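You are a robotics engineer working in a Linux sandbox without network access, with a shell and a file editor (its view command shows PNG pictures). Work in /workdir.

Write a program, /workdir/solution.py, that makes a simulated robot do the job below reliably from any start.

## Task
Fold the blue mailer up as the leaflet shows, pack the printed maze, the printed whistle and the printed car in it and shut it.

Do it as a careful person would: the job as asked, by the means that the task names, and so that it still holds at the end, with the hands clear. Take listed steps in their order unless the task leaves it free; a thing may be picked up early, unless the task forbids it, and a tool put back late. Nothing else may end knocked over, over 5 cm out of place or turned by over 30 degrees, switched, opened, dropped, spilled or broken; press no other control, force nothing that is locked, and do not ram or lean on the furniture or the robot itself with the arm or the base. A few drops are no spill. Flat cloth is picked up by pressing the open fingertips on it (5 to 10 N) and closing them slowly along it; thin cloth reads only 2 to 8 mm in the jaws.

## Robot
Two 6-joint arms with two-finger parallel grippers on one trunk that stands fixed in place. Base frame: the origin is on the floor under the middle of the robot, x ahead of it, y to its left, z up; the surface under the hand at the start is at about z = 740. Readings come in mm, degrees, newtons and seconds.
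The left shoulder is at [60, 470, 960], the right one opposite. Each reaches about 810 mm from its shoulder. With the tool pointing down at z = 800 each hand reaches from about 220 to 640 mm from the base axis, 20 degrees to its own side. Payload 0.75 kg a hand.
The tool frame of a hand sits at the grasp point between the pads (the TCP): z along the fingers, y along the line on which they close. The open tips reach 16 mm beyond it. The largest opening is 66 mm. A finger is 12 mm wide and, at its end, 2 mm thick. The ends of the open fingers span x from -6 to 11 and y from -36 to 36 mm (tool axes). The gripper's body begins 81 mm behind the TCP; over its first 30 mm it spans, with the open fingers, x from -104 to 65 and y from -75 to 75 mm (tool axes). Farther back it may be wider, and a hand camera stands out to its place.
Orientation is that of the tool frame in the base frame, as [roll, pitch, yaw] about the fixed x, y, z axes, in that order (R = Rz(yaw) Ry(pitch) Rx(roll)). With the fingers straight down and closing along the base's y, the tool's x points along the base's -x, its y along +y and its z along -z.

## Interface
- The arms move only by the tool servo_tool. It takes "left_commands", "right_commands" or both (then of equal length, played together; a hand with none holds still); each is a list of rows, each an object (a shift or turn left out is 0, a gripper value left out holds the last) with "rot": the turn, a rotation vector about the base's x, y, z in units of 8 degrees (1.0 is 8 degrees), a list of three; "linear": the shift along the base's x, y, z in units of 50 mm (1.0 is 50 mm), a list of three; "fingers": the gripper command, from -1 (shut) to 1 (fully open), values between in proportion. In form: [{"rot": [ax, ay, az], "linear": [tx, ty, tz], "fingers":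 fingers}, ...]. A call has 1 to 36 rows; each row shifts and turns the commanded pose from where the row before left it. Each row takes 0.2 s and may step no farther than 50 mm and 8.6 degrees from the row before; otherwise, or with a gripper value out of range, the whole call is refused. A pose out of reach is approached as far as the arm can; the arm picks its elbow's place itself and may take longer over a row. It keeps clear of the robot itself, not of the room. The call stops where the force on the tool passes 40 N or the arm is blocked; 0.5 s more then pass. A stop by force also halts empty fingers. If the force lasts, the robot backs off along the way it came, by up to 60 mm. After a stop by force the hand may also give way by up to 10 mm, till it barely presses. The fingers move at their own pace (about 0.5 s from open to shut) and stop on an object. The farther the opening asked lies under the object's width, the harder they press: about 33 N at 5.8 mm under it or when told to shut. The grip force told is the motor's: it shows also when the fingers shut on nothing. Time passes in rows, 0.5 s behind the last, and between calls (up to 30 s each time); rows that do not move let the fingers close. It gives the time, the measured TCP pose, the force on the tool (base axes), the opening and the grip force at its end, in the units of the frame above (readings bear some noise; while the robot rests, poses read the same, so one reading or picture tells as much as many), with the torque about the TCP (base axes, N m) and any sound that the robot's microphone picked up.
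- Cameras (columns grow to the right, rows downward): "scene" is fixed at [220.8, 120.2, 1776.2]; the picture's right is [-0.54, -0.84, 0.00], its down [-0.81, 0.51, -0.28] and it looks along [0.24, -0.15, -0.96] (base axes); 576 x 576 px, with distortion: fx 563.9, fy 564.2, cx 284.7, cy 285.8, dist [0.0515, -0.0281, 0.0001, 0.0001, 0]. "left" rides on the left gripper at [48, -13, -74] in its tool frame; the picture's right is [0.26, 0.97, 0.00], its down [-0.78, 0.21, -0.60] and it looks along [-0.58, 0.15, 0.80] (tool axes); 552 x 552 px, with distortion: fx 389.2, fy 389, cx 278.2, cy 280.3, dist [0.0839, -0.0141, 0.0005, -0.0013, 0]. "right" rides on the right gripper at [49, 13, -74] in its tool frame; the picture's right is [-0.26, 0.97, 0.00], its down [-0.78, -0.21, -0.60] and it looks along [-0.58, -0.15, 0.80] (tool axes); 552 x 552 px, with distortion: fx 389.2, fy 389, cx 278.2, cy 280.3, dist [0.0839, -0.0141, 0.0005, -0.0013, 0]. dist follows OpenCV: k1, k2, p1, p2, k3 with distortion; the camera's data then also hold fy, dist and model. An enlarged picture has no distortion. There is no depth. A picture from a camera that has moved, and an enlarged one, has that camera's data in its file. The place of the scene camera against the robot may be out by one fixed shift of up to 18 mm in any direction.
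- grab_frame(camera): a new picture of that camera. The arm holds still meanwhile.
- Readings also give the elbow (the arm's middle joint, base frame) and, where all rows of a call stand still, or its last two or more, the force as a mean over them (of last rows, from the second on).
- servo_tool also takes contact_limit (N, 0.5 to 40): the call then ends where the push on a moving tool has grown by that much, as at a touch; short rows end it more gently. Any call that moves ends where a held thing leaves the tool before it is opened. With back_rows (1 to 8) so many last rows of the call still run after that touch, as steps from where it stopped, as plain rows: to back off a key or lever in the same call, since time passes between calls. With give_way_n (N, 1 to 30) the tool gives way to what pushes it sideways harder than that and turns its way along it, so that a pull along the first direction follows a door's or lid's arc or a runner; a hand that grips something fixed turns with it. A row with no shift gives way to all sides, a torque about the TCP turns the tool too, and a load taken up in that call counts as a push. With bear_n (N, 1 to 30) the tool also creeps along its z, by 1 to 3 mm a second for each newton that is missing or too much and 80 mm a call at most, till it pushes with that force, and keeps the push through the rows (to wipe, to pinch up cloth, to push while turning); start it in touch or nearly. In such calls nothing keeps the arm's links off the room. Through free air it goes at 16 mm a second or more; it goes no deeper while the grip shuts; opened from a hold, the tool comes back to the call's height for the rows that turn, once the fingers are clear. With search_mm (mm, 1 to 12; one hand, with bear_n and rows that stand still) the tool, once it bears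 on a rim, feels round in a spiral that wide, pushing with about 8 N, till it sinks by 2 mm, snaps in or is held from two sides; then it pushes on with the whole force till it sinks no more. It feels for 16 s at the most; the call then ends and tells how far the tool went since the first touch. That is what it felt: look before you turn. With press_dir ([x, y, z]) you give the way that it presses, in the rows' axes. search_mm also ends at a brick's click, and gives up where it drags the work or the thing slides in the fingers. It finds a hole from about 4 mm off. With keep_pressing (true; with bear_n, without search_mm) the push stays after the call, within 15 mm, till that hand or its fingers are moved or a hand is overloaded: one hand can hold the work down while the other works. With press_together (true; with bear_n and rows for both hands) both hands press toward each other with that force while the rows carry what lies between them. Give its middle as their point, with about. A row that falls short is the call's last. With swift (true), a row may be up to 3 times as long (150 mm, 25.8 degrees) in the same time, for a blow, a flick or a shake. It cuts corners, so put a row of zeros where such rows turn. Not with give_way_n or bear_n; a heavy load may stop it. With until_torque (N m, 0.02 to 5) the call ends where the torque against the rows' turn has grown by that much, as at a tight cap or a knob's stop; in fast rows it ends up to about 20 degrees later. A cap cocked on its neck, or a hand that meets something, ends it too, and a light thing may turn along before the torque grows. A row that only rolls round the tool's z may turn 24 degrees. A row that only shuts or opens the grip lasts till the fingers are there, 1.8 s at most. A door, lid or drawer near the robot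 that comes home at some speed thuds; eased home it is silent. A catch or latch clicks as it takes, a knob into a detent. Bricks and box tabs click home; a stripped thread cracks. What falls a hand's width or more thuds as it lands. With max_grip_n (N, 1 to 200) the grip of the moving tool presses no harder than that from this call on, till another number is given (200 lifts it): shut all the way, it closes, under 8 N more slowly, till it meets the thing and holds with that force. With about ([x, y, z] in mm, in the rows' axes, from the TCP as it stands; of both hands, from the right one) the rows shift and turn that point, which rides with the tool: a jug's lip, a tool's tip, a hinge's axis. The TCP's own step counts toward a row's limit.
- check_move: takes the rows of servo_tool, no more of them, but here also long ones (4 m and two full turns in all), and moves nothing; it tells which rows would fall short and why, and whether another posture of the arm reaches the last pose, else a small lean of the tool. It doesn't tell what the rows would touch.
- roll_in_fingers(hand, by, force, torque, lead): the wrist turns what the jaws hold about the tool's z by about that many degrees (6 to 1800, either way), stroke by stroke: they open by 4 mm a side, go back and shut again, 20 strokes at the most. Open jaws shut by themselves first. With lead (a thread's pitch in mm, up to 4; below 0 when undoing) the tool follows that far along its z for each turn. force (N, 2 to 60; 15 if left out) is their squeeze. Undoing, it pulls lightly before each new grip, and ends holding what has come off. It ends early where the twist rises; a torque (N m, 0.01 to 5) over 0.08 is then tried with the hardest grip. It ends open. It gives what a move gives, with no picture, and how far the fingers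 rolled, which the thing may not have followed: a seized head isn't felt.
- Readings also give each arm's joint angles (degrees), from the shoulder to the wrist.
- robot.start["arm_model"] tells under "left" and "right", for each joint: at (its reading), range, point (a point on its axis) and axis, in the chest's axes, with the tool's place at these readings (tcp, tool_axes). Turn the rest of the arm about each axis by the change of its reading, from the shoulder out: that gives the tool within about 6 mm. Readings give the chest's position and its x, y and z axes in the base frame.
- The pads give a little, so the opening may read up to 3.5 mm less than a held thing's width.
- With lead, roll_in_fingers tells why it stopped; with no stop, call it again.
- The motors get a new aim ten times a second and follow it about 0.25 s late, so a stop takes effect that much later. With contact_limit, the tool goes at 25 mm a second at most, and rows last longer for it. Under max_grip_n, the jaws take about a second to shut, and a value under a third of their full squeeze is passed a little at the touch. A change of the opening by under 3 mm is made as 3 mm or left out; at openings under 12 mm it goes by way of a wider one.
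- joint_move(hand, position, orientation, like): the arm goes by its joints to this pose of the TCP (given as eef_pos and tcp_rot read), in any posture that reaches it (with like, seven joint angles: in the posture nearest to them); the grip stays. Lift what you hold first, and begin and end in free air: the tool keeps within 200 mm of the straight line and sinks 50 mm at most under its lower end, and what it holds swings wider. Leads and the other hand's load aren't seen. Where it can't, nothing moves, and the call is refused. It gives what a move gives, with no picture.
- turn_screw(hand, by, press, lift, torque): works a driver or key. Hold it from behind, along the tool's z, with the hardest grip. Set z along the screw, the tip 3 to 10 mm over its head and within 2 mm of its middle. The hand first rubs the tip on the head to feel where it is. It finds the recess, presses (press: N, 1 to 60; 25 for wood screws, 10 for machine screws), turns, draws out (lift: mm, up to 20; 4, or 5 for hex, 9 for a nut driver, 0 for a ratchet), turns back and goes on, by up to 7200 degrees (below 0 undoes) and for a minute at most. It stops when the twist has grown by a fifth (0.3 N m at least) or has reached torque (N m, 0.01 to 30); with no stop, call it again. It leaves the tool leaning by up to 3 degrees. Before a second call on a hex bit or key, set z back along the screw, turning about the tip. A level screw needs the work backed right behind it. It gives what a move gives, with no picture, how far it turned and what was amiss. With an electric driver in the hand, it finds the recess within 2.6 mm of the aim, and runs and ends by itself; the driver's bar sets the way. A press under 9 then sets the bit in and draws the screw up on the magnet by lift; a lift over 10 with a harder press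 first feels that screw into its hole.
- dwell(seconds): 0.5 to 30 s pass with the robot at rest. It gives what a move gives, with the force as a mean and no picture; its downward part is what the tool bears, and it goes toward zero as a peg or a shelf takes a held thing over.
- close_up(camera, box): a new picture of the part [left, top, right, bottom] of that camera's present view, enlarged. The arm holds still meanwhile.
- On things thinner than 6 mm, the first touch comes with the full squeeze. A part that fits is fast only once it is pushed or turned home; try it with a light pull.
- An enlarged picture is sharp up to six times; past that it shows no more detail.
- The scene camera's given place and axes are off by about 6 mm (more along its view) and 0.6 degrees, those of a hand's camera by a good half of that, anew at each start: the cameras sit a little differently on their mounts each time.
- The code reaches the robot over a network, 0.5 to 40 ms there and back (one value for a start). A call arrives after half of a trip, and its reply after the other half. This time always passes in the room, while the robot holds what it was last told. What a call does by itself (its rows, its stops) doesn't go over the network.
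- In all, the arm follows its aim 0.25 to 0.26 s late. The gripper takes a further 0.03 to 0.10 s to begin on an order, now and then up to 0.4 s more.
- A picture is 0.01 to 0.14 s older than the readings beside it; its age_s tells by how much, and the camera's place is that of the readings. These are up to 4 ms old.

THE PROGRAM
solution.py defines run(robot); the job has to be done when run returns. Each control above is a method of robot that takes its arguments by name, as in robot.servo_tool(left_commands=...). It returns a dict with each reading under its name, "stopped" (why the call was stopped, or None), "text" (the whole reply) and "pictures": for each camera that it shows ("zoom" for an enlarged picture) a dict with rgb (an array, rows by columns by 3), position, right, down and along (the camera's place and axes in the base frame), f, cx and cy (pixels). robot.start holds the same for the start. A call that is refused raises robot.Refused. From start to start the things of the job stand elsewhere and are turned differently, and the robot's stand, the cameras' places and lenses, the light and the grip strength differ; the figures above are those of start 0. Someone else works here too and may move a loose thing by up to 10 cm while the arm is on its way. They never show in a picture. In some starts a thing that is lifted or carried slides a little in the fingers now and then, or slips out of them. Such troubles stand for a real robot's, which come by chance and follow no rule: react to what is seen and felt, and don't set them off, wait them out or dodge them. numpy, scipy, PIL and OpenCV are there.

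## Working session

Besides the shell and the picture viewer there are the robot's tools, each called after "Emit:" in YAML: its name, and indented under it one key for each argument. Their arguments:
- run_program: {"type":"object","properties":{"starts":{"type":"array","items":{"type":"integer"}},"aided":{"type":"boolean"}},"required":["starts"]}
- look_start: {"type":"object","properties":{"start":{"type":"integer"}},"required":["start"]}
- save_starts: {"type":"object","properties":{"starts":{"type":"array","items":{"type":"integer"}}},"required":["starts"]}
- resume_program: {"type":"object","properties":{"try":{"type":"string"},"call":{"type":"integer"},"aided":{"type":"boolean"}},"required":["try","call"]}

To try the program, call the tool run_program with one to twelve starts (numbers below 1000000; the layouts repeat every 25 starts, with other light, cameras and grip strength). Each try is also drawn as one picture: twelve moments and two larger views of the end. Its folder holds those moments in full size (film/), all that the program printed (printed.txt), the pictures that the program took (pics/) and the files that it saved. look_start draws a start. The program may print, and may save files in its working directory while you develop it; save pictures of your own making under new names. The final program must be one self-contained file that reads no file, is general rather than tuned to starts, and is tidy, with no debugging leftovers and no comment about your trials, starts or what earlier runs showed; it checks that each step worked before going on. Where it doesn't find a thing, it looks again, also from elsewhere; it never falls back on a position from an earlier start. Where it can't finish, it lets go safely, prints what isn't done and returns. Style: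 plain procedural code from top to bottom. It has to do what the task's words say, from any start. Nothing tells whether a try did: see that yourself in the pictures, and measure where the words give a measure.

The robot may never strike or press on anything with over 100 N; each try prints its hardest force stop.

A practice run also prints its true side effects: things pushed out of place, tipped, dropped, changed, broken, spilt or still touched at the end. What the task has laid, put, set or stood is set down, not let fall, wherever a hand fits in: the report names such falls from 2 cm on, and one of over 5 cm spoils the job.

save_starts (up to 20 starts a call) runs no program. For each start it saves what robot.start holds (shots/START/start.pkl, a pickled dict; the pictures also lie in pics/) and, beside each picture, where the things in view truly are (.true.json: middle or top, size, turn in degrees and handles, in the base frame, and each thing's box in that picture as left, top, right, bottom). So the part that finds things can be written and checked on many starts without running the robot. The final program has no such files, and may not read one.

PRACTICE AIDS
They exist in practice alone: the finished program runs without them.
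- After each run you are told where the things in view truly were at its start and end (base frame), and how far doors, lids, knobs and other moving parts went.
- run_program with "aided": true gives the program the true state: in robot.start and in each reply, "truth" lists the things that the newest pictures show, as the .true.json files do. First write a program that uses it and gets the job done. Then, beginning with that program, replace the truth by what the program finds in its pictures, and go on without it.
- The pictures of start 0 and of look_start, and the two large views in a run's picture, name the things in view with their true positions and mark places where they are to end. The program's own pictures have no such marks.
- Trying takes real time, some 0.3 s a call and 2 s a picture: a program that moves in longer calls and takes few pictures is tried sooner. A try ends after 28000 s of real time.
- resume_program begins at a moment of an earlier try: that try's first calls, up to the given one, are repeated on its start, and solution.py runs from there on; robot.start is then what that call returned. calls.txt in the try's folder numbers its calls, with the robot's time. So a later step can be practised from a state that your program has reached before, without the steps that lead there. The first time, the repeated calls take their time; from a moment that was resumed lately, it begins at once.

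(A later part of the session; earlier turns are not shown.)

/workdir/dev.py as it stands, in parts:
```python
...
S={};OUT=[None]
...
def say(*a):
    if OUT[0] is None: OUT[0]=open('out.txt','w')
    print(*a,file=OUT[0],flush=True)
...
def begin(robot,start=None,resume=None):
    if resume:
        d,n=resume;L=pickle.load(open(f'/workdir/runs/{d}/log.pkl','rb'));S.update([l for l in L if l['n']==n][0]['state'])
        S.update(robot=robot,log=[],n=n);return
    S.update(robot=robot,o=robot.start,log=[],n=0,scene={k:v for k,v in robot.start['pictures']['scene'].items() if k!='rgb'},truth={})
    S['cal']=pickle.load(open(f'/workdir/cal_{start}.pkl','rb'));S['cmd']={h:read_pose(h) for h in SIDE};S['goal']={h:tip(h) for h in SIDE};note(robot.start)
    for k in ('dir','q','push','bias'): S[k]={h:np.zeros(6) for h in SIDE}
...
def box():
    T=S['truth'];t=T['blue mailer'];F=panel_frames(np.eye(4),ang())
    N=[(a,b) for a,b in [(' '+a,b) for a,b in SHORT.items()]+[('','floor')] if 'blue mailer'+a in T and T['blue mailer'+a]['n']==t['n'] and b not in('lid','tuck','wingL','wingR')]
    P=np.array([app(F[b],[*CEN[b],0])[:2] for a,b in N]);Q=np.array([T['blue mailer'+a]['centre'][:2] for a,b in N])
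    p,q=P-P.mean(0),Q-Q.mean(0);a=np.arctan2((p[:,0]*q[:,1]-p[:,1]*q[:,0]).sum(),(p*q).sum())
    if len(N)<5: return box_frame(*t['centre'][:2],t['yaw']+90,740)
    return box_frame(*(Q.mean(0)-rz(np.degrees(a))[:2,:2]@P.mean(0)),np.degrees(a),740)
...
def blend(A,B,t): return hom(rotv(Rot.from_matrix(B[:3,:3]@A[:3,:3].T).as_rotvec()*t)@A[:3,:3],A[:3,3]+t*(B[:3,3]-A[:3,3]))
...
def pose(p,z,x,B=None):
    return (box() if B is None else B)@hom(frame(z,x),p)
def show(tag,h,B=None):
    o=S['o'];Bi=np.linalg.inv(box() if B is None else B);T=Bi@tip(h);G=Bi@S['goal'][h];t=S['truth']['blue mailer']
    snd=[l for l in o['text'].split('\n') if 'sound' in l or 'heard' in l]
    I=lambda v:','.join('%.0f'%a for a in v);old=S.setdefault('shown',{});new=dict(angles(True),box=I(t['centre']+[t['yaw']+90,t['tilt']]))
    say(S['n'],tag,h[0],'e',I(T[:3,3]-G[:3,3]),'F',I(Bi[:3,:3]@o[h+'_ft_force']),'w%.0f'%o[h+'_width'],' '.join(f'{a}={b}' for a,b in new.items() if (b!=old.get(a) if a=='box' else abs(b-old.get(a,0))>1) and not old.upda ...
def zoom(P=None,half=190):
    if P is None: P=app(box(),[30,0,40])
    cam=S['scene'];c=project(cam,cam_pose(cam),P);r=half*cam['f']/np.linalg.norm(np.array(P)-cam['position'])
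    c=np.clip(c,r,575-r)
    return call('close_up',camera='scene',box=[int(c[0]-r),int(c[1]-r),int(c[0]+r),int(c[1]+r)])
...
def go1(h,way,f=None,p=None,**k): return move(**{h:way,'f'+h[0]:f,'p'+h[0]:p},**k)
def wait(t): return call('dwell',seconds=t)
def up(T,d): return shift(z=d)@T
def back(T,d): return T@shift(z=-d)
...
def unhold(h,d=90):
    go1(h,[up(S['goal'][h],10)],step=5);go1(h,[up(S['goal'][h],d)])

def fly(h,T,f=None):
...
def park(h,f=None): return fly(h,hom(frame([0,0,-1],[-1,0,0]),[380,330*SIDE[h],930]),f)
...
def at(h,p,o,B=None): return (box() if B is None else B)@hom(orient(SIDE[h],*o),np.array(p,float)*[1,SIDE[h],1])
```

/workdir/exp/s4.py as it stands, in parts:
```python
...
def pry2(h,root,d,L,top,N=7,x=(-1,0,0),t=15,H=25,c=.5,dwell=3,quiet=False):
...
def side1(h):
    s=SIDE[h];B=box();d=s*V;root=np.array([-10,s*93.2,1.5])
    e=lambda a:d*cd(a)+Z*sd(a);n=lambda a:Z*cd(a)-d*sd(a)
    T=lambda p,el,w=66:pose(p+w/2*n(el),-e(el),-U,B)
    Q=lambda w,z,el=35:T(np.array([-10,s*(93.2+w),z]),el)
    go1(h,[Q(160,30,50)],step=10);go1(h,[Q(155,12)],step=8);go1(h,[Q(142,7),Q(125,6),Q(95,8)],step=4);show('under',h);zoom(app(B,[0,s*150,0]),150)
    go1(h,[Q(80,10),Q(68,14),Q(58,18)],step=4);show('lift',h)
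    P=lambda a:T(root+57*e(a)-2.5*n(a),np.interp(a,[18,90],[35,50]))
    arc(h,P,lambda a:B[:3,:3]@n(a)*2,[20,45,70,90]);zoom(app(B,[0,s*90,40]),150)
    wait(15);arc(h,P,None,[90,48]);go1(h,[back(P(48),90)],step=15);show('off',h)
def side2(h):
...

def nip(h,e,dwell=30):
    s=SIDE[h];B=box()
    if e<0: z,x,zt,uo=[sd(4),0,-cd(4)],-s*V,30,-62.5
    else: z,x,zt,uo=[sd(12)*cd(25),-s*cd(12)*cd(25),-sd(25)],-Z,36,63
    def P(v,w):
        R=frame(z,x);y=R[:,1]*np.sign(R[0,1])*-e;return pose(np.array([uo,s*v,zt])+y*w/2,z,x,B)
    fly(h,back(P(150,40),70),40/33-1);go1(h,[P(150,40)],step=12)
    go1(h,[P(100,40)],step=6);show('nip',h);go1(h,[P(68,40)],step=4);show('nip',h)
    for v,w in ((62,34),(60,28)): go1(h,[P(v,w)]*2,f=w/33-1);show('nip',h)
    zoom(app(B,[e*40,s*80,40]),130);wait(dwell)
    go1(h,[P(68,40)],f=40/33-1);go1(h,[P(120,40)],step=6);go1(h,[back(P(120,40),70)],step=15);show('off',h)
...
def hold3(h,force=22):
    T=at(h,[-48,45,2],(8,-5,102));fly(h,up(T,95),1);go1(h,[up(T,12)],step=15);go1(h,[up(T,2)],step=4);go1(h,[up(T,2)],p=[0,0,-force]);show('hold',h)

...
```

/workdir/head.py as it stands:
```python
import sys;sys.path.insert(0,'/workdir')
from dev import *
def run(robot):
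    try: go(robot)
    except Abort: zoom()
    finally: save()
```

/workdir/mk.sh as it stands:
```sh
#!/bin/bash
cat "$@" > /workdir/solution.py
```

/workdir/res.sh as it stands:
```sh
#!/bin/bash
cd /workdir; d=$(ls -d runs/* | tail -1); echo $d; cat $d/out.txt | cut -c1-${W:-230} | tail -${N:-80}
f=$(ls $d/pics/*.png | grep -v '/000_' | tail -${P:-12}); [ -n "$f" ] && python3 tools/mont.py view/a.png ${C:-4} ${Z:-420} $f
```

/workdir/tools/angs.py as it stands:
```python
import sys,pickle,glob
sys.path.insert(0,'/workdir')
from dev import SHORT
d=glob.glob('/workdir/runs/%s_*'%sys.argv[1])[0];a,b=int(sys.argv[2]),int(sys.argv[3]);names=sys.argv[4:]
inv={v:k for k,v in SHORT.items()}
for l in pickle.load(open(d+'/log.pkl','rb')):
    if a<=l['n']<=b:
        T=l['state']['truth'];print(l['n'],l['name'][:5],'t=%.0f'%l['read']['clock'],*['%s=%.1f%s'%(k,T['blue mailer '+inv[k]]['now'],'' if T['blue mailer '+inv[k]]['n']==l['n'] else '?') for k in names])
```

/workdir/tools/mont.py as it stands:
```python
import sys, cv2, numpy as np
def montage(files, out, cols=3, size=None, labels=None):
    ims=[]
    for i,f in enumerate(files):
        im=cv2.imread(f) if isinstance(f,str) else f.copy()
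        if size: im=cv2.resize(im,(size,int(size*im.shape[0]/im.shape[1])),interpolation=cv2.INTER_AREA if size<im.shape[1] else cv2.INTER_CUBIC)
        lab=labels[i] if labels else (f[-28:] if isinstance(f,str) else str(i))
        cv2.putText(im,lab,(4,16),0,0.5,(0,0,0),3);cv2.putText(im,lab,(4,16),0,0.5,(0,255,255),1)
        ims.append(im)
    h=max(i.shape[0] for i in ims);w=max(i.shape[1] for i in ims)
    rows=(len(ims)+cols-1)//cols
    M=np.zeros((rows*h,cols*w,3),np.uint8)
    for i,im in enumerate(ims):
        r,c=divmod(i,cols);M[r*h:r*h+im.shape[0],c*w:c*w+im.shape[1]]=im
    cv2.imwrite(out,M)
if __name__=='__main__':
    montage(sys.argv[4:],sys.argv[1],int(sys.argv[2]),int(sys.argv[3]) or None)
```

```bash
cd /workdir && cat runs/048_start3/out.txt | cut -c1-200 | tail -40; tail -30 runs/048_start3/calls.txt | cut -c1-150; ls runs/048_start3/pics; cat exp/e20.py
```

```text
124 ear148 l e 1,-1,2 F -4,5,4 w0 back=78 earBL=150
125 held l e 3,-2,1 F -2,2,2 w0 earBL=152
127 off l e -0,-0,-1 F 6,-4,-6 w0 earBL=91
130 ear50 l e -1,1,-2 F -6,5,4 w0 front=88 earFL=44
131 ear100 l e 2,2,-1 F -4,8,4 w0 earFL=97
132 ear148 l e 3,1,1 F -4,8,4 w0 front=82 earFL=149
133 held l e 2,-1,1 F -1,2,2 w0 earFL=151
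135 off l e 1,0,-1 F 4,-5,-6 w0 earFL=90
137 nudgeB l e 2,3,-2 F 9,-5,-6 w0 back=92 wingL=5
138 off l e -1,3,-1 F 8,-5,-6 w0 back=88 wingL=1
141 nudgeF l e 0,0,1 F -5,11,1 w0 front=91
142 off l e 1,2,-2 F 4,-11,-3 w0 
147 in N=9 H=22 c=0.5 t=8 l e 0,2,-2 F -6,19,5 w66 
148 up l e 0,-3,0 F 2,8,-2 w66 topL=14 innerL=32
151 off l e 0,2,-2 F 6,-7,-4 w66 topL=0 innerL=18
154 under l e 2,2,-0 F -5,5,5 w66 outerL=2
156 lift l e 2,5,-4 F -6,7,3 w66 outerL=14 topL=2 innerL=20
157 arc l e 1,0,-0 F 1,2,-9 w66 outerL=43 innerL=18
158 arc l e 1,0,1 F -5,9,2 w66 outerL=69
159 arc l e -0,0,2 F -5,8,2 w66 outerL=89
162 arc l e 1,2,-1 F 0,-1,3 w66 outerL=50
163 off l e -1,3,-2 F 6,-5,-5 w66 
166 up l e 2,3,0 F -6,9,1 w66 outerL=83 innerL=21
167 curl l e 2,3,2 F -6,13,0 w66 outerL=90 topL=13 innerL=37
168 curl l e 3,2,4 F -7,12,2 w66 topL=39 innerL=49
170 pinch105 l e 3,0,5 F -7,14,4 w56 topL=47 innerL=53
171 pinch120 l e 3,1,4 F 3,-2,5 w50 topL=58 innerL=59 box=391,-90,741,3,0
  close 172 l.rail/other.cube=10
172 pinch135 l e 4,2,5 F 2,-1,6 w40 topL=69 innerL=64 box=391,-91,741,3,0
  close 173 l.rail/other.cube=10
173 pinch150 l e 5,2,4 F 9,-12,-0 w31 topL=82 innerL=68
  close 174 l.rail/other.cube=7
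174 pinch162 l e 5,1,5 F -7,13,4 w23 topL=88 innerL=72
  close 175 l.rail/other.cube=9
175 pinch172 l e 5,-1,7 F 7,-13,-2 w18 front=89 topL=81 innerL=86 earBL=89
  close 177 l.rail/other.cube=6
  close 178 l.rail/other.cube=6
178 shut l e 5,1,10 F -8,16,10 w9 topL=69 innerL=110 box=391,-92,741,3,0
  close 180 l.rail/other.cube=7
180 open l e 2,1,4 F -5,11,2 w33 outerL=88 innerL=96
151 465.1 s servo_tool
152 467.0 s servo_tool
153 468.1 s servo_tool
154 472.1 s servo_tool
155 472.1 s close_up
156 474.9 s servo_tool
157 476.8 s servo_tool
158 478.6 s servo_tool
159 480.1 s servo_tool
160 480.1 s close_up
161 495.6 s dwell
162 498.0 s servo_tool
163 499.9 s servo_tool
164 506.4 s servo_tool
165 507.7 s servo_tool
166 512.1 s servo_tool
167 514.0 s servo_tool
168 516.0 s servo_tool
169 516.0 s close_up
170 517.4 s servo_tool
171 518.5 s servo_tool
172 519.6 s servo_tool
173 520.8 s servo_tool
174 521.7 s servo_tool
175 523.1 s servo_tool
176 523.1 s close_up
177 523.9 s servo_tool
178 525.4 s servo_tool
179 527.9 s dwell
180 529.3 s servo_tool
196_zoom.json
196_zoom.png
201_zoom.json
201_zoom.png
211_zoom.json
211_zoom.png
219_zoom.json
219_zoom.png
def go(robot):
    begin(robot,resume=('046_start3',142));h='left';B=box();Bi=np.linalg.inv(B);R=B[:3,:3];d=V;root=np.array([-10,158.4,0]);L=70.9
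    e=lambda a:d*cd(a)+Z*sd(a)
    def rep(tag):
        T=Bi@tip(h);p=(T@shift(y=-np.sign(T[2,1])*33))[:3,3];a=ang()
        say(S['n'],tag,'v=%.1f z=%.1f'%(p[1],p[2]),'F',np.round(R.T@S['o'][h+'_ft_force']),*['%s=%.1f'%(k,a[k]) for k in ('outerL','topL','innerL')])
    first=True
    for t,N0,N1,zp in ((15,7,7,0),(15,7,7,2),(5,7,7,2),(5,6,12,2)):
        P=lambda r,a=0,z=.5:lower(pose(root+r*e(a)+Z*z,-d*sd(t)-Z*cd(t),-U,B))
        say('--',t,N0,N1,zp)
        if first: fly(h,P(L+8,0,50),1)
        go1(h,[P(L+7,0,8)],step=12);go1(h,[P(L+7,0,1)],step=3);rep('hover')
        if first:
            for f in (2,4,7): go1(h,[P(L+7,0,0)],p=[0,0,-f]);rep('touch%d'%f)
            go1(h,[P(L+7,0,8)],step=12);go1(h,[P(L+7,0,1)],step=3)
        first=False
        go1(h,[P(L-2)],step=2,p=[0,0,-zp]);rep('at')
        go1(h,[P(L-2)]*2,p=R@(-d*N0-Z*zp));rep('in')
        for a in (3,6,12):
            go1(h,[P(L-2,a)],step=3,p=R@(-e(a)*(N1 if a>3 else N0)));rep('up%d'%a)
        go1(h,[P(L+12,12)],step=8)
```

```bash
cd /workdir && python3 tools/mont.py view/a.png 4 480 runs/048_start3/pics/*_zoom.png; ls runs/048_start3 runs/048_start3/film; python3 tools/angs.py 048 164 180 outerL topL innerL front back earFL earBL
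```

```text
runs/048_start3:
calls.txt
film
film.png
log.pkl
out.txt
pics
printed.txt
solution.py

runs/048_start3/film:
00_338s.png
01_357s.png
02_357s.png
03_382s.png
04_418s.png
05_441s.png
06_441s.png
07_464s.png
08_496s.png
09_522s.png
10_522s.png
11_529s.png
164 servo t=506 outerL=50.6? topL=1.0 innerL=18.8 front=90.0 back=88.0 earFL=90.5 earBL=91.4?
165 servo t=508 outerL=50.6 topL=1.0 innerL=18.8 front=90.0 back=88.0 earFL=90.5 earBL=91.4?
166 servo t=512 outerL=83.6 topL=2.6 innerL=21.6 front=90.0 back=88.0 earFL=90.5 earBL=91.3
167 servo t=514 outerL=90.4 topL=13.2 innerL=37.6 front=90.0 back=88.0? earFL=90.5 earBL=91.3
168 servo t=516 outerL=90.4 topL=39.1 innerL=49.9 front=90.0 back=88.0? earFL=90.5 earBL=91.3
169 close t=516 outerL=90.4 topL=39.1 innerL=49.9 front=90.0 back=88.0? earFL=90.5 earBL=91.3
170 servo t=517 outerL=90.4 topL=47.8 innerL=53.9 front=90.0 back=88.0 earFL=90.5 earBL=91.3
171 servo t=518 outerL=90.4 topL=58.5 innerL=59.5 front=90.0 back=88.0 earFL=91.8 earBL=91.9
172 servo t=520 outerL=90.4 topL=69.5 innerL=64.9 front=90.0 back=88.0 earFL=91.9 earBL=92.0
173 servo t=521 outerL=90.4 topL=82.0 innerL=68.7 front=90.0 back=88.0 earFL=90.7 earBL=91.5
174 servo t=522 outerL=89.2 topL=88.6 innerL=72.3 front=90.0 back=87.9 earFL=90.5 earBL=90.9
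175 servo t=523 outerL=89.0 topL=81.8 innerL=86.0 front=89.9 back=87.8 earFL=89.5 earBL=89.4
176 close t=523 outerL=89.0 topL=81.8 innerL=86.0 front=89.9 back=87.8 earFL=89.5 earBL=89.4
177 servo t=524 outerL=89.1 topL=78.3 innerL=91.2 front=89.9 back=87.8 earFL=89.5 earBL=89.5
178 servo t=525 outerL=90.3 topL=69.4 innerL=110.6 front=89.9 back=87.8 earFL=89.9 earBL=89.9
179 dwell t=528 outerL=90.4 topL=69.5 innerL=110.6 front=89.9 back=87.8 earFL=89.9 earBL=90.0
180 servo t=529 outerL=88.9 topL=68.2 innerL=96.2 front=89.9 back=87.7 earFL=89.5 earBL=89.6
```

View /workdir/view/a.png

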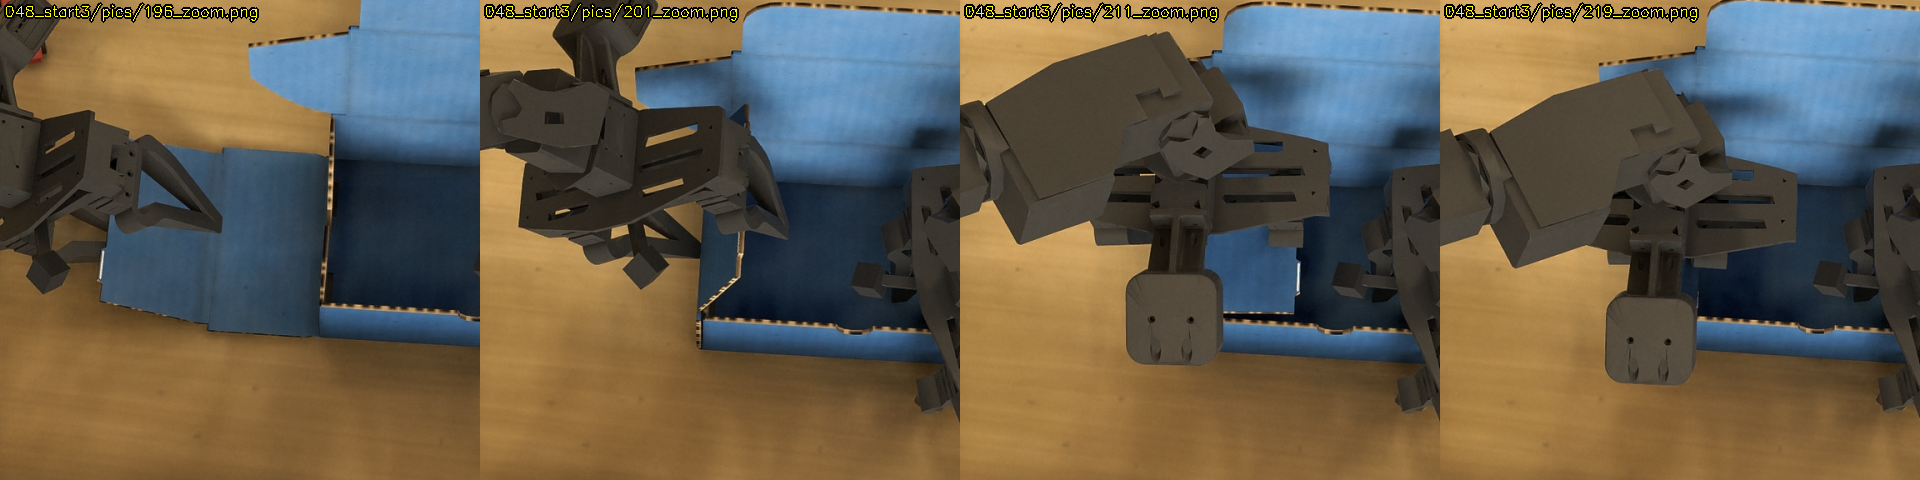

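```bash
cd /workdir && cat > exp/e21.py <<'EOF'
def go(robot):
    begin(robot,resume=('048_start3',178));h='left';B=box();s=1
    T=S['goal'][h]
    for f in (5,10,16):
        o=go1(h,[T]*3,p=[0,0,-f]);show('down%d'%f,h);say(o['text'][-300:] if f==5 else '')
    o=go1(h,[T]*3,p=[0,0,-10],max_grip_n=8);show('light',h)
    o=go1(h,[T]*3,p=[0,0,-10]);show('light',h)
    go1(h,[T]*3,f=0);show('open',h)
    go1(h,[up(T,100)]);show('up',h);zoom(app(B,[0,s*60,40]),130)
EOF
./mk.sh head.py exp/s4.py exp/e21.py
```

```text
(no output)
```

Emit:
resume_program:
  try: "048_start3"
  call: 178
  aided: true

```text
start 3: the program ran to its end; ended at 534 s after 8 calls; force stops 0; side effects: order box is still touched; picture: runs/049_start3/film.png
truly, at the start (base frame, mm): blue mailer middle [325.0, -43.0, 741.0], turned -85.0 degrees; printed maze middle [397.0, 268.0, 748.0], turned -177.0 degrees; blue mailer inside top [329.0, -43.0, 743.0], turned -85.0 degrees; printed whistle middle [603.0, 107.0, 748.0], turned -79.0 degrees; printed car middle [510.0, 215.0, 749.0], turned -163.0 degrees; blue mailer back wall middle [417.0, -36.0, 741.0], turned to -0.0 degrees (shut 90.0, open 0.0); blue mailer right outer wall middle [336.0, -169.0, 741.0], turned to -0.0 degrees (shut 90.0, open 0.0); blue mailer front wall middle [234.0, -51.0, 741.0], turned to 0.0 degrees (shut 90.0, open 0.0); blue mailer right back ear middle [425.0, -152.0, 741.0], turned to 0.0 degrees (shut 90.0, open 0.0); blue mailer left outer wall middle [315.0, 82.0, 741.0], turned to -0.0 degrees (shut 90.0, open 0.0); blue mailer right wall top middle [339.0, -205.0, 741.0], turned to 0.0 degrees (shut 90.0, open 0.0); blue mailer left back ear middle [406.0, 80.0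, 741.0], turned to 0.0 degrees (shut 90.0, open 0.0); blue mailer right front ear middle [245.0, -167.0, 741.0], turned to -0.0 degrees (shut 90.0, open 0.0); blue mailer lid middle [506.0, -29.0, 741.0], turned to -0.0 degrees (shut 90.0, open 0.0); blue mailer left front ear middle [226.0, 65.0, 741.0], turned to -0.0 degrees (shut 90.0, open 0.0); blue mailer right lid wing middle [515.0, -134.0, 741.0], turned to 0.0 degrees (shut 90.0, open 0.0)
truly, at the end (base frame, mm): blue mailer middle [391.0, -92.0, 741.0], turned -87.0 degrees; blue mailer inside top [395.0, -91.0, 743.0], turned -87.0 degrees; printed whistle middle [603.0, 107.0, 748.0], turned -79.0 degrees; printed car middle [510.0, 215.0, 749.0], turned -163.0 degrees; blue mailer right front ear middle [363.0, -181.0, 773.0], turned to 94.5 degrees (shut 90.0, open 0.0); blue mailer front wall middle [332.0, -94.0, 774.0], turned to 89.9 degrees (shut 90.0, open 0.0); blue mailer left wall top middle [387.0, -2.0, 807.0], turned to 79.3 degrees (shut 90.0, open 0.0); blue mailer right back ear middle [430.0, -179.0, 774.0], turned to 92.0 degrees (shut 90.0, open 0.0); blue mailer right outer wall middle [397.0, -217.0, 742.0], turned to 0.3 degrees (shut 90.0, open 0.0); blue mailer left inner wall middle [387.0, -5.0, 776.0], turned to 100.0 degrees (shut 90.0, open 0.0); blue mailer left outer wall middle [387.0, 2.0, 774.0], turned to 89.7 degrees (shut 90.0, open 0.0); blue mailer left back ear middle [421.0, 0.0, 774.0], turned to 89.5 degrees (shut 90.0, open 0.0); blue mailer lid middle [454.0, -89.0, 864.0], turned to 0.9 degrees (shut 90.0, open 0.0); blue mailer back wall middle [452.0, -89.0, 774.0], turned to 87.9 degrees (shut 90.0, open 0.0); blue mailer right wall top middle [399.0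, -253.0, 742.0], turned to 0.3 degrees (shut 90.0, open 0.0); blue mailer tuck flap middle [456.0, -89.0, 950.0], turned to 0.1 degrees (shut 90.0, open 0.0)
truly, parts that move: blue mailer back wall turns from 90 (shut) to 0 (open) degrees: -0 at the start, -0 to 92.3 on the way, 87.9 at the end; blue mailer right outer wall turns from 90 (shut) to 0 (open) degrees: -0 at the start, -0 to 0.3 on the way, 0.3 at the end; blue mailer front wall turns from 90 (shut) to 0 (open) degrees: 0 at the start, 0 to 91.2 on the way, 89.9 at the end; blue mailer right back ear turns from 90 (shut) to 0 (open) degrees: 0 at the start, 0 to 92.2 on the way, 92 at the end; blue mailer left outer wall turns from 90 (shut) to 0 (open) degrees: -0 at the start, -0.1 to 90.4 on the way, 89.7 at the end; blue mailer right wall top turns from 90 (shut) to 0 (open) degrees: 0 at the start, 0 to 0.4 on the way, 0.3 at the end; blue mailer left back ear turns from 90 (shut) to 0 (open) degrees: 0 at the start, -11.9 to 152.9 on the way, 89.5 at the end; blue mailer right front ear turns from 90 (shut) to 0 (open) degrees: -0 at the start, -0 to 94.7 on the way, 94.5 at the end
```

```bash
cd /workdir && ./res.sh
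```

```text
runs/049_start3
  close 179 l.rail/other.cube=7
179 down5 l e 5,1,10 F -1,3,16 w9 topL=71 innerL=108 box=391,-92,741,3,0
ight_gripper_force: 0.1
right_joint angles: [44.9, 33.7, 0.0, 102.9, 15.2, 41.1, 110.4]
right_elbow: [212.9, -316.9, 1176.0]
left joints allow a turn about the tool's z of: [50.0, -290.0]
chest position: [-0.3, 0.2, 960.1]
chest axes: [[1.0, 0.0, 0.0006], [0.0, 1.0, -0.0002], [-0.0006, 0.0002, 1.0]]
  close 180 l.rail/other.cube=7
180 down10 l e 5,1,9 F 1,1,18 w9 topL=79 innerL=100 heard: click, click

  close 181 l.rail/other.cube=7
181 down16 l e 5,2,7 F 2,-0,25 w8 

  close 182 l.rail/other.cube=7
182 light l e 3,2,1 F 1,2,12 w9 
  close 183 l.rail/other.cube=7
183 light l e 3,2,0 F 0,2,11 w9 
  close 184 l.rail/other.cube=7
184 open l e 0,3,-4 F -2,5,-0 w33 
  close 185 l.rail/other.cube=13
185 up l e 0,1,1 F -0,1,-4 w33 
```

```bash
cd /workdir
python3 - <<'EOF'
import re
s=open('exp/s4.py').read()
a=s.index("    zoom(app(B,[0,s*90,40]),150)\n    T=pose([-12,s*90,16]");b=s.index("def nip(h,e")
s=s[:a]+"""    T=pose([-12,s*90,16],-Z,U,B);go1(h,[T],step=3);go1(h,[T]*4,f=-1,p=[0,0,-8],max_grip_n=15);show('shut',h)
    go1(h,[T]*3,p=[0,0,-14]);show('down',h)
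    go1(h,[T]*3,f=0,max_grip_n=200);show('open',h);go1(h,[up(T,100)])

"""+s[b:]
s=s.replace(";zoom(app(B,[0,s*150,0]),150)","").replace(";zoom(app(B,[0,s*90,40]),150)","").replace("    zoom(app(B,[0,s*90,40]),150)\n","")
open('exp/s4.py','w').write(s)
EOF
cat > exp/e21.py <<'EOF'
def go(robot):
    begin(robot,resume=('049_start3',185));h='left';B=box()
    go1(h,[S['goal'][h]],max_grip_n=200)
    park(h);unhold('right');park('right');zoom(app(B,[0,0,40]),150)
    hold3('left');h='right'
    pry2(h,(-10,-158.4),(0,-1),70.9,38,9,-U,8,22,.5,10);side1(h);side2(h)
    park(h);unhold('left');park('left');zoom(app(B,[0,0,40]),150)
EOF
./mk.sh head.py exp/s4.py exp/e21.py
```

```text
(no output)
```

Emit:
resume_program:
  try: "049_start3"
  call: 185
  aided: true

```text
start 3: the program ran to its end; ended at 631 s after 38 calls; force stops 1, the hardest at 48 N; side effects: order box is still touched; order box right dust is still touched; order box right side is still touched; order box right inner is still touched; picture: runs/050_start3/film.png
truly, at the start (base frame, mm): blue mailer middle [325.0, -43.0, 741.0], turned -85.0 degrees; printed maze middle [397.0, 268.0, 748.0], turned -177.0 degrees; blue mailer inside top [329.0, -43.0, 743.0], turned -85.0 degrees; printed whistle middle [603.0, 107.0, 748.0], turned -79.0 degrees; printed car middle [510.0, 215.0, 749.0], turned -163.0 degrees; blue mailer back wall middle [417.0, -36.0, 741.0], turned to -0.0 degrees (shut 90.0, open 0.0); blue mailer right outer wall middle [336.0, -169.0, 741.0], turned to -0.0 degrees (shut 90.0, open 0.0); blue mailer front wall middle [234.0, -51.0, 741.0], turned to 0.0 degrees (shut 90.0, open 0.0); blue mailer right back ear middle [425.0, -152.0,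 741.0], turned to 0.0 degrees (shut 90.0, open 0.0); blue mailer left outer wall middle [315.0, 82.0, 741.0], turned to -0.0 degrees (shut 90.0, open 0.0); blue mailer right wall top middle [339.0, -205.0, 741.0], turned to 0.0 degrees (shut 90.0, open 0.0); blue mailer left back ear middle [406.0, 80.0, 741.0], turned to 0.0 degrees (shut 90.0, open 0.0); blue mailer right front ear middle [245.0, -167.0, 741.0], turned to -0.0 degrees (shut 90.0, open 0.0); blue mailer lid middle [506.0, -29.0, 741.0], turned to -0.0 degrees (shut 90.0, open 0.0); blue mailer left front ear middle [226.0, 65.0, 741.0], turned to -0.0 degrees (shut 90.0, open 0.0); blue mailer right lid wing middle [515.0, -134.0, 741.0], turned to 0.0 degrees (shut 90.0, open 0.0)
truly, at the end (base frame, mm): blue mailer middle [390.0, -89.0, 741.0], turned -87.0 degrees; printed maze middle [397.0, 268.0, 748.0], turned -177.0 degrees; blue mailer inside top [394.0, -89.0, 743.0], turned -87.0 degrees; printed whistle middle [603.0, 107.0, 748.0], turned -79.0 degrees; printed car middle [510.0, 215.0, 749.0], turned -163.0 degrees; blue mailer right wall top middle [396.0, -184.0, 810.0], turned to -17.7 degrees (shut 90.0, open 0.0); blue mailer right outer wall middle [396.0, -182.0, 774.0], turned to 89.4 degrees (shut 90.0, open 0.0); blue mailer right front ear middle [363.0, -178.0, 773.0], turned to 95.1 degrees (shut 90.0, open 0.0); blue mailer left front ear middle [353.0, -1.0, 773.0], turned to 89.5 degrees (shut 90.0, open 0.0); blue mailer front wall middle [331.0, -92.0, 774.0], turned to 89.8 degrees (shut 90.0, open 0.0); blue mailer right inner wall middle [397.0, -194.0, 844.0], turned to 1.9 degrees (shut 90.0, open 0.0); blue mailer right back ear middle [432.0, -175.0, 775.0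], turned to 92.2 degrees (shut 90.0, open 0.0); blue mailer left inner wall middle [386.0, -3.0, 776.0], turned to 100.1 degrees (shut 90.0, open 0.0); blue mailer left outer wall middle [385.0, 5.0, 774.0], turned to 89.7 degrees (shut 90.0, open 0.0); blue mailer left wall top middle [385.0, 1.0, 807.0], turned to 79.2 degrees (shut 90.0, open 0.0); blue mailer right lid wing middle [459.0, -179.0, 868.0], turned to 60.2 degrees (shut 90.0, open 0.0)
truly, parts that move: blue mailer back wall turns from 90 (shut) to 0 (open) degrees: -0 at the start, -0 to 88.2 on the way, 83.6 at the end; blue mailer right outer wall turns from 90 (shut) to 0 (open) degrees: -0 at the start, -0 to 89.8 on the way, 89.4 at the end; blue mailer front wall turns from 90 (shut) to 0 (open) degrees: 0 at the start, 0 to 89.9 on the way, 89.8 at the end; blue mailer right back ear turns from 90 (shut) to 0 (open) degrees: 0 at the start, 0 to 92.2 on the way, 92.2 at the end; blue mailer left outer wall turns from 90 (shut) to 0 (open) degrees: -0 at the start, -0 to 90.3 on the way, 89.7 at the end; blue mailer right wall top turns from 90 (shut) to 0 (open) degrees: 0 at the start, -27.8 to 14.7 on the way, -17.7 at the end; blue mailer left back ear turns from 90 (shut) to 0 (open) degrees: 0 at the start, 0 to 89.8 on the way, 89.7 at the end; blue mailer right front ear turns from 90 (shut) to 0 (open) degrees: -0 at the start, -0 to 95.1 on the way, 95.1 at the end
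```

```bash
cd /workdir && Z=576 ./res.sh
```

```text
runs/050_start3
195 hold l e -1,2,-2 F 10,-19,22 w66 box=390,-93,741,3,0
200 in N=9 H=22 c=0.5 t=8 r e -3,-3,0 F -9,-16,20 w66 box=390,-92,741,3,0
201 up r e -5,6,-3 F -1,-5,-5 w66 topR=14 innerR=28 box=390,-90,741,3,0
204 off r e -3,1,-1 F 8,4,-6 w66 topR=1 innerR=10
207 under r e -3,0,-2 F 2,-2,-6 w66 outerR=3 topR=3 innerR=13
208 lift r e -1,-1,-3 F -3,-2,-7 w66 outerR=16 innerR=11
209 arc r e 0,1,-1 F -2,-4,-7 w66 outerR=42
210 arc r e -0,0,-1 F -1,-5,-7 w66 outerR=67 topR=-2 innerR=5
211 arc r e -0,-3,-1 F -6,-11,-1 w66 outerR=84 topR=-20 innerR=-16 wingR=17
213 arc r e -2,1,-1 F 3,1,3 w66 outerR=48 topR=-13 innerR=-2 box=390,-89,741,3,0
214 off r e -2,1,0 F 4,0,-6 w66 topR=-11 innerR=0
217 up r e -1,1,-0 F -8,-5,0 w66 outerR=63
218 curl r e -1,-4,-2 F -8,-10,2 w66 outerR=69 topR=-5 innerR=6 wingR=21
  close 219 r.cube/wingR=-1
219 curl r e 3,-3,8 F -7,-11,5 w66 outerR=80 topR=-9 innerR=2 wingR=45
  close 220 r.cube/wingR=2 r.rail/innerR=1
220 pinch105 r e 2,0,5 F -8,-8,8 w57 outerR=86 topR=-11 innerR=0 wingR=58
  close 221 r.rail/innerR=-1 r.cube/wingR=-1 r.cube/innerR=2
221 pinch120 r e 3,3,14 F -3,-3,31 w52 outerR=89 topR=-17
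  close 222 r.rail/innerR=-1 r.cube/innerR=-1 r.cube/wingR=-1 r.rail/other.cube=14
STOP stopped in row 3 (right hand): the force on the tool passed its limit at 48 N (the readings are from after the stop); the commanded pose is now the measured one
```

```bash
cd /workdir && cat > exp/e21.py <<'EOF'
def go(robot):
    begin(robot,resume=('050_start3',195));h='right';B=box()
    P=lambda u:at(h,[u,126,122],(75,15,110),B)
    fly(h,back(P(25),50),-1);go1(h,[P(25),P(60)],step=8);show('wing',h);go1(h,[P(80)],step=8);show('wing',h);go1(h,[P(100)],step=8);show('wing',h);wait(10)
    go1(h,[P(40),back(P(40),60)],step=12);show('off',h)
    pry2(h,(-10,-158.4),(0,-1),70.9,42,9,-U,8,22,.5,10);side1(h);side2(h)
    park(h);unhold('left');park('left');zoom(app(B,[0,0,40]),150)
EOF
./mk.sh head.py exp/s4.py exp/e21.py
```

```text
(no output)
```

Emit:
resume_program:
  try: "050_start3"
  call: 195
  aided: true

```text
start 3: the program ran to its end; ended at 679 s after 46 calls; force stops 0; side effects: none; picture: runs/051_start3/film.png
truly, at the start (base frame, mm): blue mailer middle [325.0, -43.0, 741.0], turned -85.0 degrees; printed maze middle [397.0, 268.0, 748.0], turned -177.0 degrees; blue mailer inside top [329.0, -43.0, 743.0], turned -85.0 degrees; printed whistle middle [603.0, 107.0, 748.0], turned -79.0 degrees; printed car middle [510.0, 215.0, 749.0], turned -163.0 degrees; blue mailer back wall middle [417.0, -36.0, 741.0], turned to -0.0 degrees (shut 90.0, open 0.0); blue mailer right outer wall middle [336.0, -169.0, 741.0], turned to -0.0 degrees (shut 90.0, open 0.0); blue mailer front wall middle [234.0, -51.0, 741.0], turned to 0.0 degrees (shut 90.0, open 0.0); blue mailer right back ear middle [425.0, -152.0, 741.0], turned to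 0.0 degrees (shut 90.0, open 0.0); blue mailer left outer wall middle [315.0, 82.0, 741.0], turned to -0.0 degrees (shut 90.0, open 0.0); blue mailer right wall top middle [339.0, -205.0, 741.0], turned to 0.0 degrees (shut 90.0, open 0.0); blue mailer left back ear middle [406.0, 80.0, 741.0], turned to 0.0 degrees (shut 90.0, open 0.0); blue mailer right front ear middle [245.0, -167.0, 741.0], turned to -0.0 degrees (shut 90.0, open 0.0); blue mailer lid middle [506.0, -29.0, 741.0], turned to -0.0 degrees (shut 90.0, open 0.0); blue mailer left front ear middle [226.0, 65.0, 741.0], turned to -0.0 degrees (shut 90.0, open 0.0); blue mailer right lid wing middle [515.0, -134.0, 741.0], turned to 0.0 degrees (shut 90.0, open 0.0)
truly, at the end (base frame, mm): blue mailer middle [388.0, -87.0, 741.0], turned -87.0 degrees; printed maze middle [397.0, 268.0, 748.0], turned -177.0 degrees; blue mailer inside top [392.0, -87.0, 743.0], turned -87.0 degrees; printed whistle middle [603.0, 107.0, 748.0], turned -79.0 degrees; printed car middle [510.0, 215.0, 749.0], turned -163.0 degrees; blue mailer right lid wing middle [463.0, -189.0, 864.0], turned to -13.3 degrees (shut 90.0, open 0.0); blue mailer right wall top middle [395.0, -220.0, 796.0], turned to 54.8 degrees (shut 90.0, open 0.0); blue mailer right inner wall middle [394.0, -190.0, 812.0], turned to 49.2 degrees (shut 90.0, open 0.0); blue mailer right outer wall middle [394.0, -201.0, 767.0], turned to 51.6 degrees (shut 90.0, open 0.0); blue mailer right front ear middle [360.0, -179.0, 773.0], turned to 89.4 degrees (shut 90.0, open 0.0); transfer tape middle [285.0, 230.0, 750.0], turned -99.0 degrees; blue mailer tuck flap middle [457.0, -84.0, 950.0], turned to 0.1 degrees (shut 90.0, open 0.0); blue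 mailer lid middle [452.0, -84.0, 864.0], turned to -1.2 degrees (shut 90.0, open 0.0); blue mailer front wall middle [329.0, -90.0, 774.0], turned to 89.9 degrees (shut 90.0, open 0.0); blue mailer back wall middle [448.0, -84.0, 774.0], turned to 88.2 degrees (shut 90.0, open 0.0); blue mailer left lid wing middle [446.0, 22.0, 864.0], turned to 1.1 degrees (shut 90.0, open 0.0)
truly, parts that move: blue mailer back wall turns from 90 (shut) to 0 (open) degrees: -0 at the start, -0 to 88.2 on the way, 88.2 at the end; blue mailer right outer wall turns from 90 (shut) to 0 (open) degrees: -0 at the start, -0 to 90.5 on the way, 51.6 at the end; blue mailer front wall turns from 90 (shut) to 0 (open) degrees: 0 at the start, 0 to 89.9 on the way, 89.9 at the end; blue mailer right back ear turns from 90 (shut) to 0 (open) degrees: 0 at the start, 0 to 92.6 on the way, 89.4 at the end; blue mailer left outer wall turns from 90 (shut) to 0 (open) degrees: -0 at the start, -0 to 89.7 on the way, 89.7 at the end; blue mailer right wall top turns from 90 (shut) to 0 (open) degrees: 0 at the start, 0 to 99.2 on the way, 54.8 at the end; blue mailer left back ear turns from 90 (shut) to 0 (open) degrees: 0 at the start, 0 to 0 on the way, 0 at the end; blue mailer right front ear turns from 90 (shut) to 0 (open) degrees: -0 at the start, -0 to 94.5 on the way, 89.4 at the end
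```

```bash
cd /workdir && Z=576 ./res.sh
```

```text
runs/051_start3
197 wing r e -2,-0,-3 F -9,-2,4 w0 lid=-2 wingR=1 box=390,-92,741,3,0
198 wing r e -3,1,-3 F -9,-1,4 w0 back=86 wingR=-16
199 wing r e -3,2,-2 F -10,-1,4 w0 back=84 lid=-6 wingR=-30
201 off r e -2,2,-1 F 7,0,-6 w0 back=87 wingR=-13
206 in N=9 H=22 c=0.5 t=8 r e -2,-2,0 F -10,-18,10 w66 lid=-1 box=389,-91,741,3,0
207 up r e -5,7,-2 F -1,-5,-4 w66 outerR=4 topR=14 innerR=31 box=389,-90,741,3,0
210 off r e -3,0,-3 F 8,4,-4 w66 outerR=0 topR=1 innerR=12
213 under r e -3,0,-2 F 2,-1,-7 w66 outerR=3 topR=3 innerR=14
214 lift r e -0,-1,-3 F -2,-3,-7 w66 outerR=16 box=389,-89,741,3,0
215 arc r e -0,1,-1 F 0,-2,-8 w66 outerR=42 innerR=12
216 arc r e -1,2,0 F -0,-2,-7 w66 outerR=70
217 arc r e -1,2,0 F -3,-3,-2 w66 outerR=90
219 arc r e -3,1,-2 F 3,1,3 w66 outerR=50
220 off r e -1,1,-0 F 6,1,-5 w66 
223 up r e -3,-1,-2 F -6,-6,1 w66 outerR=85 innerR=16
224 curl r e -0,-2,-1 F -7,-8,2 w66 outerR=90 topR=24 innerR=31
225 curl r e 0,2,1 F -6,-7,4 w66 topR=65 innerR=29
226 pinch105 r e -0,2,2 F -6,-6,4 w56 topR=77
227 pinch120 r e -1,2,0 F 3,2,5 w50 topR=93
  close 228 r.rail/other.cube=13
228 pinch135 r e -1,2,2 F 2,3,6 w42 topR=99 innerR=35
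  close 229 r.rail/other.cube=13
229 pinch150 r e 0,2,2 F 2,2,6 w31 innerR=52
  close 230 r.rail/other.cube=8
230 pinch162 r e 0,4,3 F -9,-6,6 w24 innerR=60
  close 231 r.rail/other.cube=10
231 pinch172 r e 1,5,5 F 9,10,-1 w19 topR=83 innerR=83 earFR=89 earBR=89
  close 232 r.rail/other.cube=8
  close 233 r.rail/other.cube=8
233 shut r e 0,5,8 F -5,-2,21 w18 topR=80 innerR=87
  close 234 r.rail/other.cube=8
234 down r e 0,5,8 F -3,-2,24 w18 
  close 235 r.rail/other.cube=8
235 open r e -4,1,-5 F -5,-4,0 w33 box=390,-89,741,3,0
```

```bash
cd /workdir && cat > exp/e21.py <<'EOF'
def go(robot):
    begin(robot,resume=('051_start3',230));h='right';B=box();s=-1
    T=pose([-12,s*90,27],-Z,U,B)
    go1(h,[S['goal'][h]],max_grip_n=20)
    go1(h,[blend(S['goal'][h],T,t) for t in (.3,.6,1,1,1,1)],f=-1,step=9);show('shut',h)
    go1(h,[T]*3);show('shut',h)
    go1(h,[T]*3,p=[0,0,-14]);show('down',h)
    go1(h,[T]*3,p=[0,0,-22]);show('down',h)
    go1(h,[T]*3,f=0,max_grip_n=200);show('open',h);go1(h,[up(T,100)])
    park(h);unhold('left');park('left');zoom(app(B,[0,0,40]),150)
EOF
./mk.sh head.py exp/s4.py exp/e21.py
```

```text
(no output)
```

Emit:
resume_program:
  try: "051_start3"
  call: 230
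  aided: true

```text
start 3: the program ran to its end; ended at 681 s after 12 calls; force stops 0; side effects: none; picture: runs/052_start3/film.png
truly, at the start (base frame, mm): blue mailer middle [325.0, -43.0, 741.0], turned -85.0 degrees; printed maze middle [397.0, 268.0, 748.0], turned -177.0 degrees; blue mailer inside top [329.0, -43.0, 743.0], turned -85.0 degrees; printed whistle middle [603.0, 107.0, 748.0], turned -79.0 degrees; printed car middle [510.0, 215.0, 749.0], turned -163.0 degrees; blue mailer back wall middle [417.0, -36.0, 741.0], turned to -0.0 degrees (shut 90.0, open 0.0); blue mailer right outer wall middle [336.0, -169.0, 741.0], turned to -0.0 degrees (shut 90.0, open 0.0); blue mailer front wall middle [234.0, -51.0, 741.0], turned to 0.0 degrees (shut 90.0, open 0.0); blue mailer right back ear middle [425.0, -152.0, 741.0], turned to 0.0 degrees (shut 90.0, open 0.0); blue mailer left outer wall middle [315.0, 82.0, 741.0], turned to -0.0 degrees (shut 90.0, open 0.0); blue mailer right wall top middle [339.0, -205.0, 741.0], turned to 0.0 degrees (shut 90.0, open 0.0); blue mailer left back ear middle [406.0, 80.0, 741.0], turned to 0.0 degrees (shut 90.0, open 0.0); blue mailer right front ear middle [245.0, -167.0, 741.0], turned to -0.0 degrees (shut 90.0, open 0.0); blue mailer lid middle [506.0, -29.0, 741.0], turned to -0.0 degrees (shut 90.0, open 0.0); blue mailer left front ear middle [226.0, 65.0, 741.0], turned to -0.0 degrees (shut 90.0, open 0.0); blue mailer right lid wing middle [515.0, -134.0, 741.0], turned to 0.0 degrees (shut 90.0, open 0.0)
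truly, at the end (base frame, mm): blue mailer middle [388.0, -87.0, 741.0], turned -87.0 degrees; printed maze middle [397.0, 268.0, 748.0], turned -177.0 degrees; blue mailer inside top [392.0, -87.0, 743.0], turned -87.0 degrees; printed whistle middle [603.0, 107.0, 748.0], turned -79.0 degrees; printed car middle [510.0, 215.0, 749.0], turned -163.0 degrees; blue mailer right lid wing middle [463.0, -189.0, 864.0], turned to -13.3 degrees (shut 90.0, open 0.0); blue mailer right wall top middle [393.0, -177.0, 807.0], turned to 78.0 degrees (shut 90.0, open 0.0); blue mailer right outer wall middle [393.0, -180.0, 774.0], turned to 89.7 degrees (shut 90.0, open 0.0); blue mailer right front ear middle [360.0, -179.0, 773.0], turned to 89.5 degrees (shut 90.0, open 0.0); blue mailer right inner wall middle [392.0, -173.0, 776.0], turned to 101.2 degrees (shut 90.0, open 0.0); blue mailer right back ear middle [426.0, -175.0, 773.0], turned to 89.5 degrees (shut 90.0, open 0.0); transfer tape middle [285.0, 230.0, 750.0], turned -99.0 degrees; blue mailer tuck flap middle [455.0, -84.0, 950.0], turned to 0.1 degrees (shut 90.0, open 0.0); blue mailer lid middle [452.0, -84.0, 864.0], turned to -0.8 degrees (shut 90.0, open 0.0); blue mailer front wall middle [329.0, -90.0, 774.0], turned to 89.9 degrees (shut 90.0, open 0.0); blue mailer back wall middle [448.0, -84.0, 774.0], turned to 88.2 degrees (shut 90.0, open 0.0)
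truly, parts that move: blue mailer back wall turns from 90 (shut) to 0 (open) degrees: -0 at the start, -0 to 88.2 on the way, 88.2 at the end; blue mailer right outer wall turns from 90 (shut) to 0 (open) degrees: -0 at the start, -0 to 90.5 on the way, 89.7 at the end; blue mailer front wall turns from 90 (shut) to 0 (open) degrees: 0 at the start, 0 to 89.9 on the way, 89.9 at the end; blue mailer right back ear turns from 90 (shut) to 0 (open) degrees: 0 at the start, 0 to 92.6 on the way, 89.5 at the end; blue mailer left outer wall turns from 90 (shut) to 0 (open) degrees: -0 at the start, -0 to -0 on the way, -0 at the end; blue mailer right wall top turns from 90 (shut) to 0 (open) degrees: 0 at the start, 0 to 99.2 on the way, 78 at the end; blue mailer left back ear turns from 90 (shut) to 0 (open) degrees: 0 at the start, 0 to 0 on the way, 0 at the end; blue mailer right front ear turns from 90 (shut) to 0 (open) degrees: -0 at the start, -0 to 94.5 on the way, 89.5 at the end
```

```bash
cd /workdir && Z=576 ./res.sh
```

```text
runs/052_start3
  close 231 r.rail/other.cube=8
  close 232 r.rail/other.cube=8
232 shut r e -1,2,1 F 0,1,-6 w13 topR=71 innerR=102 earFR=89 earBR=89
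  close 233 r.rail/other.cube=9
233 shut r e -0,1,1 F -1,-2,-8 w9 topR=69 innerR=110
  close 234 r.rail/other.cube=9
234 down r e -0,0,1 F 7,4,3 w9 
  close 235 r.rail/other.cube=9
235 down r e 0,1,1 F 8,4,13 w9 topR=71
  close 236 r.rail/other.cube=9
236 open r e -1,2,1 F -1,-2,-5 w33 topR=77 innerR=102
```

```bash
cd /workdir && python3 - <<'EOF'
import pickle
for l in pickle.load(open('runs/052_start3/log.pkl','rb')):
    print(l['n'],[x for x in l['read']['text'].split('\n') if 'heard' in x], l['read'].get('heard'), [ (k[12:],v['now']) for k,v in l['state']['truth'].items() if 'right wall top' in k])
print(l['read'].keys())
EOF
```

```text
231 [] None [('right wall top', 98.8)]
232 [] None [('right wall top', 71.1)]
233 [] None [('right wall top', 69.7)]
234 [] None [('right wall top', 70.1)]
235 [] None [('right wall top', 71.1)]
236 [] None [('right wall top', 77.0)]
237 [] None [('right wall top', 77.4)]
238 [] None [('right wall top', 78.0)]
239 [] None [('right wall top', 78.0)]
240 [] None [('right wall top', 78.0)]
241 [] None [('right wall top', 78.0)]
242 [] None [('right wall top', 78.0)]
dict_keys(['stopped', 'text', 'clock', 'left_eef_pos', 'left_tcp_rot', 'left_ft_force', 'left_moment', 'left_width', 'left_gripper_force', 'left_joint angles', 'left_elbow', 'right_eef_pos', 'right_tcp_rot', 'right_ft_force', 'right_moment', 'right_width', 'right_gripper_force', 'right_joint angles', 'right_elbow', "left joints allow a turn about the tool's z of", 'chest position', 'chest axes'])
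```

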